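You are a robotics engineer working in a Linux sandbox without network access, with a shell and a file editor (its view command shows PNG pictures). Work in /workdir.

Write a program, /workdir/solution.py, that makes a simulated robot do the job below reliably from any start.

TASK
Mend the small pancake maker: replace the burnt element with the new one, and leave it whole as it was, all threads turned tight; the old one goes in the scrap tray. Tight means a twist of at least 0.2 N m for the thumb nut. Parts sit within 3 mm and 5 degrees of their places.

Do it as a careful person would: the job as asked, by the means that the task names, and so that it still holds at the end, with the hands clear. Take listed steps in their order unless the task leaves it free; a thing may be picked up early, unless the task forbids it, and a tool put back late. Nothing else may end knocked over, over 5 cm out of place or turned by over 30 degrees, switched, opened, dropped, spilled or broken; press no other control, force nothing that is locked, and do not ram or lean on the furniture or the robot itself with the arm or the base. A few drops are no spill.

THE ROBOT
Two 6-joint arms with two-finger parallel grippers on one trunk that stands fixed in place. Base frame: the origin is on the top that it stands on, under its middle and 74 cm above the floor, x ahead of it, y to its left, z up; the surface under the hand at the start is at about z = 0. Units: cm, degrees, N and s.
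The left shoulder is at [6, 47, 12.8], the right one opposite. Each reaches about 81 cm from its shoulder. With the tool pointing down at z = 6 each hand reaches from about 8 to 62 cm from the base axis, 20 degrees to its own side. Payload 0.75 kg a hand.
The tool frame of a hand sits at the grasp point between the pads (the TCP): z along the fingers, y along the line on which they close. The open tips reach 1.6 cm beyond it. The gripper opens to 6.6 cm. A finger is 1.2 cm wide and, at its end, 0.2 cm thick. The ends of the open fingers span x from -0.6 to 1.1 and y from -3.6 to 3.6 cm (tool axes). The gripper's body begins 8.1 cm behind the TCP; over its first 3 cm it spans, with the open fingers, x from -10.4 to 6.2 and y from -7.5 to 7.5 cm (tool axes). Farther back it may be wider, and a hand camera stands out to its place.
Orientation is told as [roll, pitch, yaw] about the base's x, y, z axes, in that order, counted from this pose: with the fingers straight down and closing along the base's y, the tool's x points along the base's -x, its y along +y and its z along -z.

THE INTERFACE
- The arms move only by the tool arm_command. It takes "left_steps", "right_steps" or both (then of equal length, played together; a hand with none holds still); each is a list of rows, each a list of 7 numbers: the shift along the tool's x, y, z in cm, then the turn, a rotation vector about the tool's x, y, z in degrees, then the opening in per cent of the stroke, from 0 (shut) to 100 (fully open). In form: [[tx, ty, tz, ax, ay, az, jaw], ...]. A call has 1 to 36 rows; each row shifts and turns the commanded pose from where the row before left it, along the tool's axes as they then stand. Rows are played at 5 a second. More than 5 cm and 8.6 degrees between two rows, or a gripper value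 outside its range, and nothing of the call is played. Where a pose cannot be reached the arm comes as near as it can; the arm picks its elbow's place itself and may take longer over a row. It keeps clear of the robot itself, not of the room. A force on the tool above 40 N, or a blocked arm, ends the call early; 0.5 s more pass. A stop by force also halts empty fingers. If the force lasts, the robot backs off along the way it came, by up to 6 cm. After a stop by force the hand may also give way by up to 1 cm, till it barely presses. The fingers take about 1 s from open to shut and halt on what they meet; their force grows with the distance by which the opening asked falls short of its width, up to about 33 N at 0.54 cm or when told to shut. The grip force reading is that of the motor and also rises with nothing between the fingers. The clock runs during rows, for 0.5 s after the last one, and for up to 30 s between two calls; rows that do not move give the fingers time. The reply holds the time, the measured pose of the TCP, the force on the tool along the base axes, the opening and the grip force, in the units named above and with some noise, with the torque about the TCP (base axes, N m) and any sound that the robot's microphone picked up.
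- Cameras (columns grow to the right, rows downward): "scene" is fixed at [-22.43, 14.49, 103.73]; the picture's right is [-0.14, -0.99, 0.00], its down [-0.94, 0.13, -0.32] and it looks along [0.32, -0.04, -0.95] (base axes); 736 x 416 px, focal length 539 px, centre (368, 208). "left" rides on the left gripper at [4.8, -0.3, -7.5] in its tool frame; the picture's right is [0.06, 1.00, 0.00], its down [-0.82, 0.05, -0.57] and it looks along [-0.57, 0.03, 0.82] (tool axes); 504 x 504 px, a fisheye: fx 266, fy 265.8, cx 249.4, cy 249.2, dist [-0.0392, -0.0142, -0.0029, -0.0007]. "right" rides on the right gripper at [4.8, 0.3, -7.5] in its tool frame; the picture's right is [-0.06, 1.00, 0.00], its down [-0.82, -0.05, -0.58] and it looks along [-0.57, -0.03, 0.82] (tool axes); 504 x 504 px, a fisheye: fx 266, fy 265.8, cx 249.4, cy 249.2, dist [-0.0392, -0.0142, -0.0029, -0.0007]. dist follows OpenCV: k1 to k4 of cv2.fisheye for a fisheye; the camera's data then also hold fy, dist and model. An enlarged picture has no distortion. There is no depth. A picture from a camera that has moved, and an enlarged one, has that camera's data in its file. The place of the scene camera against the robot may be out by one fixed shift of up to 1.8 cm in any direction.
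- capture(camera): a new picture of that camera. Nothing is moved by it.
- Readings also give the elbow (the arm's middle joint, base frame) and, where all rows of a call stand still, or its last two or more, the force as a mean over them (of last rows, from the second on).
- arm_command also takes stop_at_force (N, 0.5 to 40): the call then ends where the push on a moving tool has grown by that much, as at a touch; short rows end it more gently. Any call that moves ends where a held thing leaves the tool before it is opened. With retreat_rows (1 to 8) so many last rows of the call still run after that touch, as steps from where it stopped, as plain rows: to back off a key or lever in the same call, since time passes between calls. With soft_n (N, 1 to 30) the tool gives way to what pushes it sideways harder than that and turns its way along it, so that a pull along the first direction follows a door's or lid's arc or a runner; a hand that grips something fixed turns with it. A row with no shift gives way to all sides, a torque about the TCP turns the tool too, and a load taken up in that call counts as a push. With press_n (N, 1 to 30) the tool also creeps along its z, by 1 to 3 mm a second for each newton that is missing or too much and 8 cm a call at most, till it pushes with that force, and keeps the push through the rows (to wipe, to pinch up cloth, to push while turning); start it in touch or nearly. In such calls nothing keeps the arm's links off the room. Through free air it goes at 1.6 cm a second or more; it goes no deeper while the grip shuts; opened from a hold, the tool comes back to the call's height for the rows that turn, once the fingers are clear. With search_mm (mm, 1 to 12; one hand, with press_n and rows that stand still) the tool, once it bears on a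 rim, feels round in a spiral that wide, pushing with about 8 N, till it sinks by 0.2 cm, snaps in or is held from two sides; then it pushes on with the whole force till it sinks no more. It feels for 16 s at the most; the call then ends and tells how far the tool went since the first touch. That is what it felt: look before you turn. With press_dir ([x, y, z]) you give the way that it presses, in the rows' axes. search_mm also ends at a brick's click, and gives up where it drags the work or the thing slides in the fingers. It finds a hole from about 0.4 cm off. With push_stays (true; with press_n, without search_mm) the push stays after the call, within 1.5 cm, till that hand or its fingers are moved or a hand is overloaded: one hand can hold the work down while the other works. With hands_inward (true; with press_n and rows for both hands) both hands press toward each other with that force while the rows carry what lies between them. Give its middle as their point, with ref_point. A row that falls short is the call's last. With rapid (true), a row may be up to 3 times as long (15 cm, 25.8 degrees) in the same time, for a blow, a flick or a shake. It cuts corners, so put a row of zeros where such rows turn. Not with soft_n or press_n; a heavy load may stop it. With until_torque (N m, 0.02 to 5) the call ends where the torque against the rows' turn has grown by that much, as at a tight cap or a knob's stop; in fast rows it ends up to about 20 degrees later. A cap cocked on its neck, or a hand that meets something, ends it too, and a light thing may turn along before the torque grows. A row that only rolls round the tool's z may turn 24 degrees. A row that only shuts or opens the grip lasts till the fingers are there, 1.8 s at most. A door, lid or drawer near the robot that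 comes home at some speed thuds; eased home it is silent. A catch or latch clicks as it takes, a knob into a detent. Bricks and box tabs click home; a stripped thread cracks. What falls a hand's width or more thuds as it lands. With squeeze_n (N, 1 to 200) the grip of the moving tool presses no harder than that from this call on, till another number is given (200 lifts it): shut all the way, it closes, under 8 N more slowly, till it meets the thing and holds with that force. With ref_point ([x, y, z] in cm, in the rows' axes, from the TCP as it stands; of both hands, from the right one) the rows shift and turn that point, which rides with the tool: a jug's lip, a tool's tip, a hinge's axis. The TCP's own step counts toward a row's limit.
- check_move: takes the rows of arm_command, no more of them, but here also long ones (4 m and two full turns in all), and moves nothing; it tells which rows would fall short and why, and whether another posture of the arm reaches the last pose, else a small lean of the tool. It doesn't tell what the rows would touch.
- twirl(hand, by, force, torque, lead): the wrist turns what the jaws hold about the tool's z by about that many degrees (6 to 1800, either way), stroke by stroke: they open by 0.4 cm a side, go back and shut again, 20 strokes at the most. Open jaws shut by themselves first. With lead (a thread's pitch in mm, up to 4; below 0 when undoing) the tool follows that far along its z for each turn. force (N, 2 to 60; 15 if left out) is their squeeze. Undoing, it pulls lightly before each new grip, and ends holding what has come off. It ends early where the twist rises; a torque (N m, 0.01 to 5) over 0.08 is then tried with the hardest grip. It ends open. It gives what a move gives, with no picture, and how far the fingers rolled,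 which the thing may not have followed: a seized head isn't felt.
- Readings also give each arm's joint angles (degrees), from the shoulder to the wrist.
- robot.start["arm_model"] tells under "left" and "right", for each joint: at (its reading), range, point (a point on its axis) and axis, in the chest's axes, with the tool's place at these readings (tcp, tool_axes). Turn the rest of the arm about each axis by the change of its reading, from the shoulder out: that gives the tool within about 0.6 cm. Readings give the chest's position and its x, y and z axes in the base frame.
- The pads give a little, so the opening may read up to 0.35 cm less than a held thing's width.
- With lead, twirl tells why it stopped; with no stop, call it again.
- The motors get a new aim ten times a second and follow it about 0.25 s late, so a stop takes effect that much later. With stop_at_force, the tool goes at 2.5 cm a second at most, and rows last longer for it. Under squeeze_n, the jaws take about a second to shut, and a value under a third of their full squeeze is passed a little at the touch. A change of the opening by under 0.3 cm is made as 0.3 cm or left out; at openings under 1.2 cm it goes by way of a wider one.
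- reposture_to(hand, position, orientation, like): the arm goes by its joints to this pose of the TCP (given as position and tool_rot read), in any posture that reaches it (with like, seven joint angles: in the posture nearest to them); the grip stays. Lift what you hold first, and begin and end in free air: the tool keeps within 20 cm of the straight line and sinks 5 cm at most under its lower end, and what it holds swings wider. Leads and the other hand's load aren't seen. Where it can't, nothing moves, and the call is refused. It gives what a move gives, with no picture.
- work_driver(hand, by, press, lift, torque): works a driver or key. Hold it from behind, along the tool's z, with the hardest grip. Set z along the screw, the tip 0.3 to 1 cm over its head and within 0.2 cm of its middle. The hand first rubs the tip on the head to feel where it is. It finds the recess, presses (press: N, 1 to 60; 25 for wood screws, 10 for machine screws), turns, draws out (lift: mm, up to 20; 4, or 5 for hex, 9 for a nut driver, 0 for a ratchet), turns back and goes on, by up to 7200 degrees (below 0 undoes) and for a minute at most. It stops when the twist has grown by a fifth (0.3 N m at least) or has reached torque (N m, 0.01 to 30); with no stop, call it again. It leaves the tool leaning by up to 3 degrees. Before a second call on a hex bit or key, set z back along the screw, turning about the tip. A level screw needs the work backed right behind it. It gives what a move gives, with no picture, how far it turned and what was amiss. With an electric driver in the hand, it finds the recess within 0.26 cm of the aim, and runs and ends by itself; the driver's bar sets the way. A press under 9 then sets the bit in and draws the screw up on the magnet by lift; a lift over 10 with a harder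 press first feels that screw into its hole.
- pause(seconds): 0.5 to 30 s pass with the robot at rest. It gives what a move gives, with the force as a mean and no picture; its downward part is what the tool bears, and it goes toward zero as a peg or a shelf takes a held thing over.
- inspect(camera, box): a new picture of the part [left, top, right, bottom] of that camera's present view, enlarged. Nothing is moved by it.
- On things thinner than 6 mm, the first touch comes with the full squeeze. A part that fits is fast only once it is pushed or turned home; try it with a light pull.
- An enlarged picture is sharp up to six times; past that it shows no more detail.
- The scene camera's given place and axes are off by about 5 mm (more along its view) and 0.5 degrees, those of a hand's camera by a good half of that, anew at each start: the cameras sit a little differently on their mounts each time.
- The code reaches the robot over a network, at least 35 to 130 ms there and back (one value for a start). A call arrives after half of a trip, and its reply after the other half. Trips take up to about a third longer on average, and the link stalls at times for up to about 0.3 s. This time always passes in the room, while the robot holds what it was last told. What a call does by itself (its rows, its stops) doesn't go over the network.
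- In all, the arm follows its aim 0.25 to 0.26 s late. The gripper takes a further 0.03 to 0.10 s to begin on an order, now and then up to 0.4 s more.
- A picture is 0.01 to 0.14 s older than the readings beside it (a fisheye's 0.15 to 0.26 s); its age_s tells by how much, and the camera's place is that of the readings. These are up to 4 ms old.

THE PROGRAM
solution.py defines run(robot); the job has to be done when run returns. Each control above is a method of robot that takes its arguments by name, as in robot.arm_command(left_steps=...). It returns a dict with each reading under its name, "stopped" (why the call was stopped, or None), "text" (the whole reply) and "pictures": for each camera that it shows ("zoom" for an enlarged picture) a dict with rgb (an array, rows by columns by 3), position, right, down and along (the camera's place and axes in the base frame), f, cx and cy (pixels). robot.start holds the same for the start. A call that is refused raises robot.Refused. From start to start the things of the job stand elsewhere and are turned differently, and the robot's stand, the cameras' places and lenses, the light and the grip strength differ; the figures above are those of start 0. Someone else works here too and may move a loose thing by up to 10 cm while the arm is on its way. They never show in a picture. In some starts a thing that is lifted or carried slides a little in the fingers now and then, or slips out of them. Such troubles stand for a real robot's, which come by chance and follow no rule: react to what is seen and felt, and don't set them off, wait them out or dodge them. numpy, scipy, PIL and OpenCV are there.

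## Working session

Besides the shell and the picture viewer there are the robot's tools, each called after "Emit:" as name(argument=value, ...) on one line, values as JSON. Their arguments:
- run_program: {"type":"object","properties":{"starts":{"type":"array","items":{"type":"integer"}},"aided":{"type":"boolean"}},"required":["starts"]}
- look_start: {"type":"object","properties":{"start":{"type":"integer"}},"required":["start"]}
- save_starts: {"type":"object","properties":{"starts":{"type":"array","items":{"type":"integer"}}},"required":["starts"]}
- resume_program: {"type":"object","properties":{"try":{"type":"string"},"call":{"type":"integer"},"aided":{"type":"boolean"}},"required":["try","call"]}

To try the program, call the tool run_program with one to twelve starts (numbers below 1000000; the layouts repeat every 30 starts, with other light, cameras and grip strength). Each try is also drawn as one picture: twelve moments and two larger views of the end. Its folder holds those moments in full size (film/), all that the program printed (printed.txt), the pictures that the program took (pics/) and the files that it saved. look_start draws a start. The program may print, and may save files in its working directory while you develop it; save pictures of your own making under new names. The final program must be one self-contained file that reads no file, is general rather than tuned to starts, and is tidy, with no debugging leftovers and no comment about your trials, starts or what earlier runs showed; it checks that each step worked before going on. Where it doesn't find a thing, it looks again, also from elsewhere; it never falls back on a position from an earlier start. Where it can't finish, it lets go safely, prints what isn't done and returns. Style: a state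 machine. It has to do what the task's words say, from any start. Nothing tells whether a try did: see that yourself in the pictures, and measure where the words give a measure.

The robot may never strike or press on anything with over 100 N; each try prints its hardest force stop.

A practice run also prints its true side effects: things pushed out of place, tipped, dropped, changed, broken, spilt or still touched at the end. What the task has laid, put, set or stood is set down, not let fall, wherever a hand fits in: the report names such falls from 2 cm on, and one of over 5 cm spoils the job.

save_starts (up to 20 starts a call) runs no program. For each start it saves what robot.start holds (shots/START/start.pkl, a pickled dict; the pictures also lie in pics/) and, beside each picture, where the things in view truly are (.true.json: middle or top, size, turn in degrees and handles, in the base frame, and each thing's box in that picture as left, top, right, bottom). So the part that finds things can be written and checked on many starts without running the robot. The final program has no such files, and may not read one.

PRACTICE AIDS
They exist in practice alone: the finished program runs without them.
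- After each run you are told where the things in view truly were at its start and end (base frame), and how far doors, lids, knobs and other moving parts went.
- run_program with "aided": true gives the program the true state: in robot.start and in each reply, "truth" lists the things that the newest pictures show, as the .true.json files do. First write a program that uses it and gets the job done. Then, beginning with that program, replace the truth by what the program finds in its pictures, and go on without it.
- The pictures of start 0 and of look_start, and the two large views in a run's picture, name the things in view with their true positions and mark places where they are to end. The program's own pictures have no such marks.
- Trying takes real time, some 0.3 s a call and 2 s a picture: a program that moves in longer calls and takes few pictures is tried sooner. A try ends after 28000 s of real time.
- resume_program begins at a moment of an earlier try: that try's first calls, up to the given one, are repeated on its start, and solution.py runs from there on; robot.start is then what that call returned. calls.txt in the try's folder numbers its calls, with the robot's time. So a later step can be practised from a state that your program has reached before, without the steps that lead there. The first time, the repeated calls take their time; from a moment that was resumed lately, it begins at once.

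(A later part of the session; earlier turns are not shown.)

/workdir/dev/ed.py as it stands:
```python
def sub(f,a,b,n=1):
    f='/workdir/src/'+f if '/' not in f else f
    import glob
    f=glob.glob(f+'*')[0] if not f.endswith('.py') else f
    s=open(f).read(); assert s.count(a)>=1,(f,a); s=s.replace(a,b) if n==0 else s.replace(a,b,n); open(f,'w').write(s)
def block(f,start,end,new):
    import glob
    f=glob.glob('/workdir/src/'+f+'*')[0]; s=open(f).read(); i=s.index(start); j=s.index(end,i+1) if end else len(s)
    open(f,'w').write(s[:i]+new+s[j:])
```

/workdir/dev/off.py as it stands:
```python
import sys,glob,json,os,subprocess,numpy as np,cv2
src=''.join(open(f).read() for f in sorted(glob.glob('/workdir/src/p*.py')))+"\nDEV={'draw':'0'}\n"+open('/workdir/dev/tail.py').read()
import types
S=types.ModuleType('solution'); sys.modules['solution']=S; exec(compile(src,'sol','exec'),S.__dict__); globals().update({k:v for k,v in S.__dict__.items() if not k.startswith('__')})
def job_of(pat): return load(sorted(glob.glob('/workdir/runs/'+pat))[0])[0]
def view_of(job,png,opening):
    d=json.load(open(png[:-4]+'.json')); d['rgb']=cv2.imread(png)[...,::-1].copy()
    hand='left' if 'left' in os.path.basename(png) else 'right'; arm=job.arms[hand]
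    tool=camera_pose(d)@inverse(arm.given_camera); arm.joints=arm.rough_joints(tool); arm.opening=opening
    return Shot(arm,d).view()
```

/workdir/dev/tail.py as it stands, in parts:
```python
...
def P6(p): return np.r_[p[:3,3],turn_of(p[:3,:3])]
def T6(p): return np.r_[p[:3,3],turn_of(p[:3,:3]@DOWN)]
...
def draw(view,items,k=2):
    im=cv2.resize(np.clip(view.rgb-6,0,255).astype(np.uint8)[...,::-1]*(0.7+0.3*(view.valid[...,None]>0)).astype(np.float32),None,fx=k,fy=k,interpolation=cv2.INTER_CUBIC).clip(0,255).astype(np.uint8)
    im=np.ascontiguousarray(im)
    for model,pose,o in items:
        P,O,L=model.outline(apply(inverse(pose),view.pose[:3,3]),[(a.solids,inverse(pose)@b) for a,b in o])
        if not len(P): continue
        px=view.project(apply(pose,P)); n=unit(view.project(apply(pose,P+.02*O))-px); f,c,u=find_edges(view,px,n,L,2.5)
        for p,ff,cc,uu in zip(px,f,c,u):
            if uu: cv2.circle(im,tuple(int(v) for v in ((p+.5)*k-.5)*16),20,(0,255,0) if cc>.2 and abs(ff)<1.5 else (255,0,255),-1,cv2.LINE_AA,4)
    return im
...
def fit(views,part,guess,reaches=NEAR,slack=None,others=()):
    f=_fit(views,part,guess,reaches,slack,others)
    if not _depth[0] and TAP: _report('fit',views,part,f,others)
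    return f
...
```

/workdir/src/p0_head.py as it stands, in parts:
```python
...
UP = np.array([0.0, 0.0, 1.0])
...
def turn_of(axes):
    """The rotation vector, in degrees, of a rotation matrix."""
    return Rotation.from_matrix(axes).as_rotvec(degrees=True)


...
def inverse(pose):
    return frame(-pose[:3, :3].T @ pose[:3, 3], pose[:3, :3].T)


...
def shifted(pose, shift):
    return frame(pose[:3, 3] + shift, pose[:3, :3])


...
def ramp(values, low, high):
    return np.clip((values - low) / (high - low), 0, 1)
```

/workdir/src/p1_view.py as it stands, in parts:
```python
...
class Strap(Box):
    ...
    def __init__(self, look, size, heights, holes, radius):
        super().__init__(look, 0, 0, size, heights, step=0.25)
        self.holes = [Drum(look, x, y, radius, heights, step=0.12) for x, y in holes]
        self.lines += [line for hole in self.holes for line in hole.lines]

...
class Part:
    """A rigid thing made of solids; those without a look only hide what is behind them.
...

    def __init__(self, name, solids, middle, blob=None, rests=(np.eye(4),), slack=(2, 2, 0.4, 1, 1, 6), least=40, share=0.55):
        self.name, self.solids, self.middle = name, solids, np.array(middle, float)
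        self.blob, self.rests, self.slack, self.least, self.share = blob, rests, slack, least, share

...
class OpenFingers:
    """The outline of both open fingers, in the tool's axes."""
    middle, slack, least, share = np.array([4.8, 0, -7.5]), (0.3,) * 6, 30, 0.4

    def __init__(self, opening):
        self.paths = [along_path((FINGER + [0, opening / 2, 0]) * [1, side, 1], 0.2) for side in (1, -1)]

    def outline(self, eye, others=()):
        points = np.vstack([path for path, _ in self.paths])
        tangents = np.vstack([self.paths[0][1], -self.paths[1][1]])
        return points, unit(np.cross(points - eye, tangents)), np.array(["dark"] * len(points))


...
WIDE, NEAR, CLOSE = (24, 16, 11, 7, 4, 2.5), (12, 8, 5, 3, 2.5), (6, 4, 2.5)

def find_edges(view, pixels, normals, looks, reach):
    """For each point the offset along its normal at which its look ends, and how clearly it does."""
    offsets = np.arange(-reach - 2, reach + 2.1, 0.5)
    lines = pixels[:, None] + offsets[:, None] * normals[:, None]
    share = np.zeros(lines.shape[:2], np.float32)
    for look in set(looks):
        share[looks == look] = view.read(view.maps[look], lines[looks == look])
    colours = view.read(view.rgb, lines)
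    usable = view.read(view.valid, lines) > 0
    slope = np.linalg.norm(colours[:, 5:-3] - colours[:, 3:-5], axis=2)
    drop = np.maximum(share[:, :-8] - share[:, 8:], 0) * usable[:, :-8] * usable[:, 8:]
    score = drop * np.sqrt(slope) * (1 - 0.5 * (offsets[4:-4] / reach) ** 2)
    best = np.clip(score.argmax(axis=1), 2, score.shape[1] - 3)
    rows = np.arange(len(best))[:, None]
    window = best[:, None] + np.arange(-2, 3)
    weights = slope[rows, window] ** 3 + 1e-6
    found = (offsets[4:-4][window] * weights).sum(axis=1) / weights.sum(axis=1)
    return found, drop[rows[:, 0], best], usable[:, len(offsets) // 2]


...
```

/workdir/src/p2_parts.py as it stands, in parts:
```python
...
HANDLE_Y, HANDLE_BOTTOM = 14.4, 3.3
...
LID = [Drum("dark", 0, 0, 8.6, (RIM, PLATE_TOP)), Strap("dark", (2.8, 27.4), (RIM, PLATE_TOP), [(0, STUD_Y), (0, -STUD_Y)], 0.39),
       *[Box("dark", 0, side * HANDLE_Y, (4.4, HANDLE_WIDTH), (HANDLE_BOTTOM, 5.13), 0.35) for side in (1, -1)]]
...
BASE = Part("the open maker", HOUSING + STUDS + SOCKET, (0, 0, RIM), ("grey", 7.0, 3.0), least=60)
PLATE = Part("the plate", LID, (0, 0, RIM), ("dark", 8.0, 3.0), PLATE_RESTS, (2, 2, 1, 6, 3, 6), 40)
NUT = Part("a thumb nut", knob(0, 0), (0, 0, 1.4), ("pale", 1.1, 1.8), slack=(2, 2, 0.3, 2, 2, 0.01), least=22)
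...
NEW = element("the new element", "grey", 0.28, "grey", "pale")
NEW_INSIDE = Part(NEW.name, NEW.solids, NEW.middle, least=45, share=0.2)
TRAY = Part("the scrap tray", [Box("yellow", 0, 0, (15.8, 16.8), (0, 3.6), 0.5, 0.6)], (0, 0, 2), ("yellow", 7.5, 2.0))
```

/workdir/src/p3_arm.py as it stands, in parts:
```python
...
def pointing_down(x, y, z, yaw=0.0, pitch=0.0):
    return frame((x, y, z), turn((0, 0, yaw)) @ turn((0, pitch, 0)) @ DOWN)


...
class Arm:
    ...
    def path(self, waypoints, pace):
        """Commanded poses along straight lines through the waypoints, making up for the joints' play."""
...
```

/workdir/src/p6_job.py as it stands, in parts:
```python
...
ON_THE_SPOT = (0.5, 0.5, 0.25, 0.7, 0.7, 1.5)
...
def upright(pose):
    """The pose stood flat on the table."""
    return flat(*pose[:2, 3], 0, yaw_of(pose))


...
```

View /tmp/m.png

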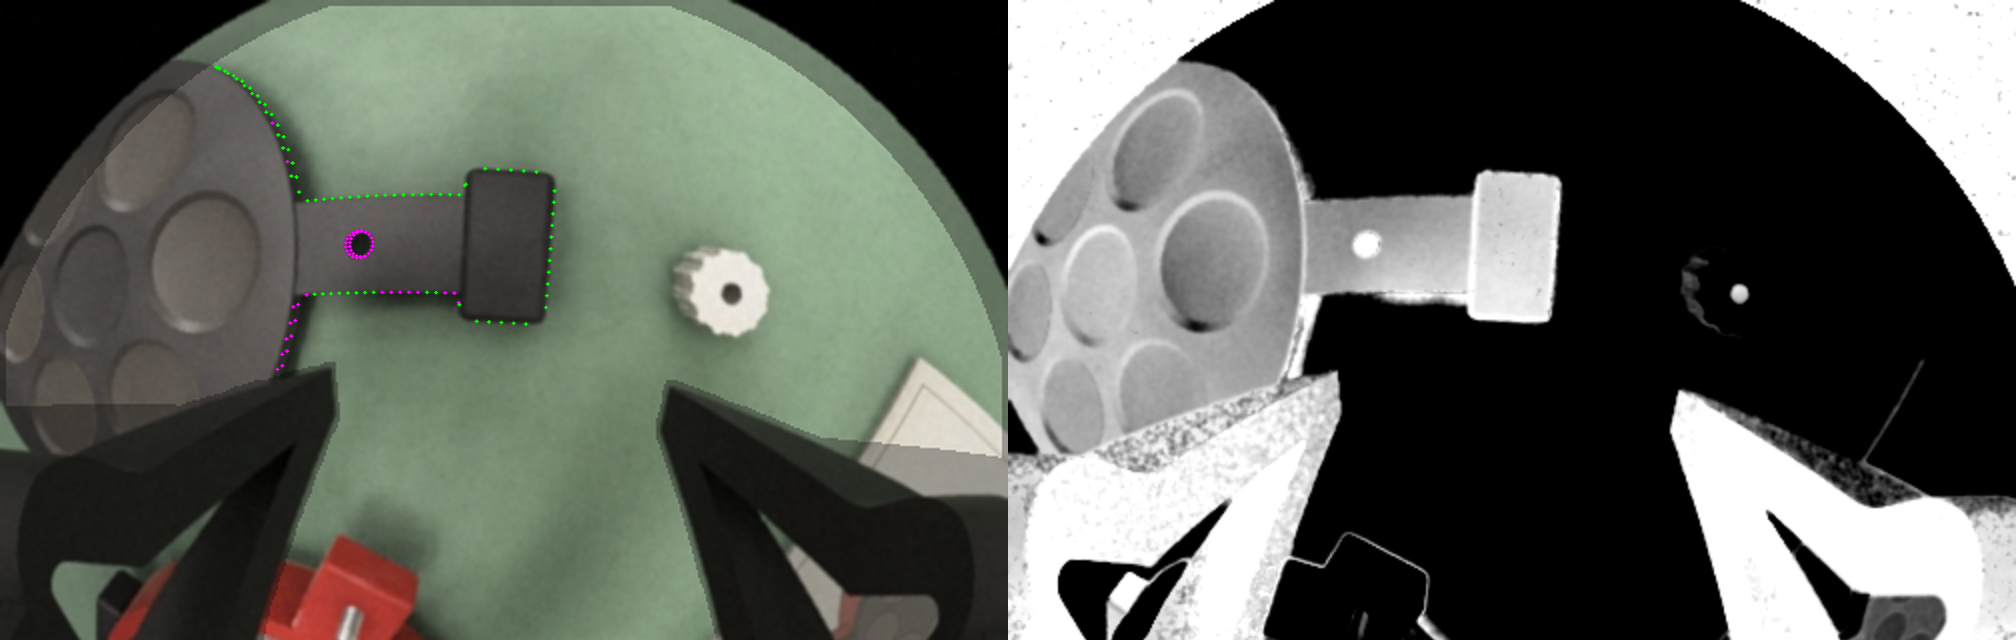

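```bash
cd /workdir; python3 - <<'EOF'
import sys; sys.path.insert(0,'dev')
from ed import *
sub('p1','def find_edges(view, pixels, normals, looks, reach):\n    """For each point the offset along its normal at which its look ends, and how clearly it does."""',
 'def find_edges(view, pixels, normals, looks, reach, faint):\n    """For each point the offset along its normal at which its look ends, and how clearly it does.\n\n    With faint, a step in brightness counts a little even where the look goes on.\n    """')
sub('p1','''    drop = np.maximum(share[:, :-8] - share[:, 8:], 0) * usable[:, :-8] * usable[:, 8:]
''','''    step = faint * share[:, :-8] * ramp(slope / colours[:, 4:-4].sum(axis=2).clip(100), 0.005, 0.03)
    drop = np.maximum(share[:, :-8] - share[:, 8:], 0.4 * step) * usable[:, :-8] * usable[:, 8:]
''')
sub('p1','find_edges(view, pixels, normals, looks, reach)\n                clear','find_edges(view, pixels, normals, looks, reach, part.faint and reach < 7)\n                clear')
sub('p1','least=40, share=0.55):','least=40, share=0.55,\n                 faint=False):')
sub('p1','self.blob, self.rests, self.slack, self.least, self.share = blob, rests, slack, least, share','self.blob, self.rests, self.slack = blob, rests, slack\n        self.least, self.share, self.faint = least, share, faint')
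sub('p1','middle, slack, least, share = np.array([4.8, 0, -7.5]), (0.3,) * 6, 30, 0.4','middle, slack, least, share, faint = np.array([4.8, 0, -7.5]), (0.3,) * 6, 30, 0.4, False')
sub('p1','heights, step=0.12) for','heights, step=0.2) for')
sub('p2','(2, 2, 1, 6, 3, 6), 40)','(2, 2, 1, 6, 3, 6), 40, 0.6, True)\nPLATE_HELD = Part(PLATE.name, LID, (2, HANDLE_Y, 4.2), faint=True)')
sub('p2','least=45, share=0.2)','least=60, share=0.5, faint=True)')
sub('dev/tail.py','find_edges(view,px,n,L,2.5)','find_edges(view,px,n,L,2.5,model.faint)')
EOF
cat > /tmp/a.py <<'EOF'
import sys; sys.path.insert(0,'/workdir/dev')
from off import *
job=job_of('024_start18/ck_088*')
fs=sorted(glob.glob('/workdir/runs/028_start18/pics/*left.png'))
v=view_of(job,fs[0],6.6); f=fit([v],PLATE,job.plate.pose,WIDE,(2,2,.2,.3,.3,6)); print(P6(f.pose),f.share,f.count)
ims=[draw(v,[(PLATE,f.pose,[])])]
f=fit([v],PLATE,job.plate.pose,WIDE); print('loose',P6(f.pose),f.share,f.count)
G=pointing_down(2.4,HANDLE_Y,HANDLE_BOTTOM+2.3,0,6)
for k in range(8):
    G=pointing_down([2.36,2.36,2.34,2.45,2.5,2.4,2.46,2.56][k],HANDLE_Y,5.6,0,[6,6,0,12,12,6,12,18][k])
    for i in (1,2):
        v=view_of(job,fs[3*k+i],2.4); f=fit([v],PLATE_HELD,v.tool@inverse(G),NEAR,(.3,.1,.25,6,6,2)); print('abcdefgh'[k],i,T6(inverse(f.pose)@v.tool),'roll,pitch',turn_of((inverse(upright(f.pose))@f.pose)[:3,:3]),round(f.share,2),f.count)
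    if k==5: ims.append(draw(v,[(PLATE_HELD,f.pose,[])]))
job=job_of('024_start18/ck_173*')
fs=sorted(glob.glob('/workdir/runs/024_start18/pics/*left.png'))[-5:]
for f_,z,op in zip(fs,(3.28,2.2,1.76,.2,0),(4.1,4.1,4.1,6.6,6.6)):
    v=view_of(job,f_,op); b=fit([v],BASE,job.maker,NEAR,ON_THE_SPOT,[(NEW,shifted(job.maker,z*UP))]).pose
    for dz in (0,.2):
        f=fit([v],NEW_INSIDE,shifted(b,[dz,0,z+dz]),NEAR,(.2,.15,.3,2,2,2),[(BASE,b)]); print(z,P6(inverse(b)@f.pose),round(f.share,2),f.count)
    if z in(2.2,0): ims.append(draw(v,[(NEW_INSIDE,f.pose,[(BASE,b)])]))
v=view_of(job,sorted(glob.glob('/workdir/runs/019_start18/pics/*left.png'))[-1],6.6); b=fit([v],BASE,job.maker,WIDE).pose; f=fit([v],NEW_INSIDE,b,NEAR,(.2,.15,.3,2,2,2),[(BASE,b)]); print('wrong',P6(inverse(b)@f.pose),f.share,f.count)
cv2.imwrite('/tmp/m.png',np.vstack([np.hstack(ims[:2])[:560],np.hstack(ims[2:])[:640]]))
EOF
python3 /tmp/a.py
```

```text
[ 12.68  25.3   -3.24   0.01  -0.01 -60.61] 0.9491525423728814 112
loose [ 12.64  25.17  -2.94  -1.8   -0.57 -60.67] 0.9327731092436975 111
a 1 [ 2.55 14.4   5.62 -0.5   7.59 -0.89] roll,pitch [ 0.4  -1.43  0.01] 0.95 70
a 2 [ 2.53 14.45  5.73 -3.12  6.18 -0.89] roll,pitch [ 0.34  0.1  -0.  ] 1.0 75
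b 1 [ 2.54 14.41  5.62 -0.61  8.23 -0.12] roll,pitch [ 0.27 -2.1   0.01] 0.93 70
b 2 [ 2.53 14.45  5.72 -3.17  7.62 -0.76] roll,pitch [ 0.35 -1.09  0.  ] 0.99 74
c 1 [ 2.5  14.41  5.38 -0.41 -0.86 -0.53] roll,pitch [-0.1   1.09  0.  ] 0.89 91
c 2 [ 2.56 14.42  5.35 -2.15  2.79 -0.94] roll,pitch [-0.69 -2.62 -0.02] 0.98 92
d 1 [ 2.62 14.44  5.51 -1.99 12.7  -0.37] roll,pitch [ 1.92 -0.48  0.01] 0.9 69
d 2 [ 2.6  14.45  5.61 -2.98 11.52 -0.55] roll,pitch [ 0.03  0.9  -0.  ] 0.97 75
e 1 [ 2.66 14.41  5.7  -0.66 12.09 -0.59] roll,pitch [ 1.   -0.24  0.  ] 0.94 73
e 2 [ 2.65 14.45  5.8  -2.86 11.7  -0.8 ] roll,pitch [ 0.55  0.64 -0.  ] 0.97 76
f 1 [ 2.58 14.39  5.41  0.15  7.07 -0.48] roll,pitch [ 0.26 -1.19  0.  ] 0.88 65
f 2 [ 2.58 14.59  5.58 -8.98  7.24 -0.6 ] roll,pitch [ 6.22 -0.91  0.05] 0.8 74
g 1 [ 2.59 14.43  5.58 -1.19 10.86 -0.58] roll,pitch [ 1.11  1.13 -0.01] 0.97 73
g 2 [  2.57  14.65   5.39 -12.18  11.71  -0.13] roll,pitch [ 9.34  0.59 -0.05] 0.97 88
h 1 [ 2.7  14.39  5.47  0.3  16.77 -0.46] roll,pitch [-0.43  1.2   0.  ] 0.88 71
h 2 [  2.69  14.63   5.36 -10.79  17.02  -0.01] roll,pitch [ 8.28  1.28 -0.09] 0.99 93
3.28 [-0.16 -0.01  3.29 -0.84  0.84  0.  ] 0.66 123
3.28 [-0.17  0.01  3.29 -0.73  0.98  0.81] 0.61 114
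2.2 [-0.13 -0.05  2.2  -0.71 -0.01 -0.57] 0.7 130
2.2 [-0.13 -0.05  2.2  -0.75  0.03 -0.6 ] 0.7 131
1.76 [-0.02 -0.1   1.76 -0.72  0.28 -0.8 ] 0.74 137
1.76 [-0.02 -0.1   1.76 -0.73  0.3  -0.79] 0.74 137
0.2 [-0.03  0.03  0.24  0.16 -0.63 -0.34] 0.76 180
0.2 [-0.03  0.03  0.24  0.19 -0.53 -0.29] 0.77 184
0 [-0.03 -0.01  0.11  0.   -0.54 -0.44] 0.75 172
0 [-0.03 -0.01  0.11  0.02 -0.52 -0.48] 0.77 176
wrong [-0.14 -0.04  0.16 -0.06  0.16 -0.34] 0.23766816143497757 53
```

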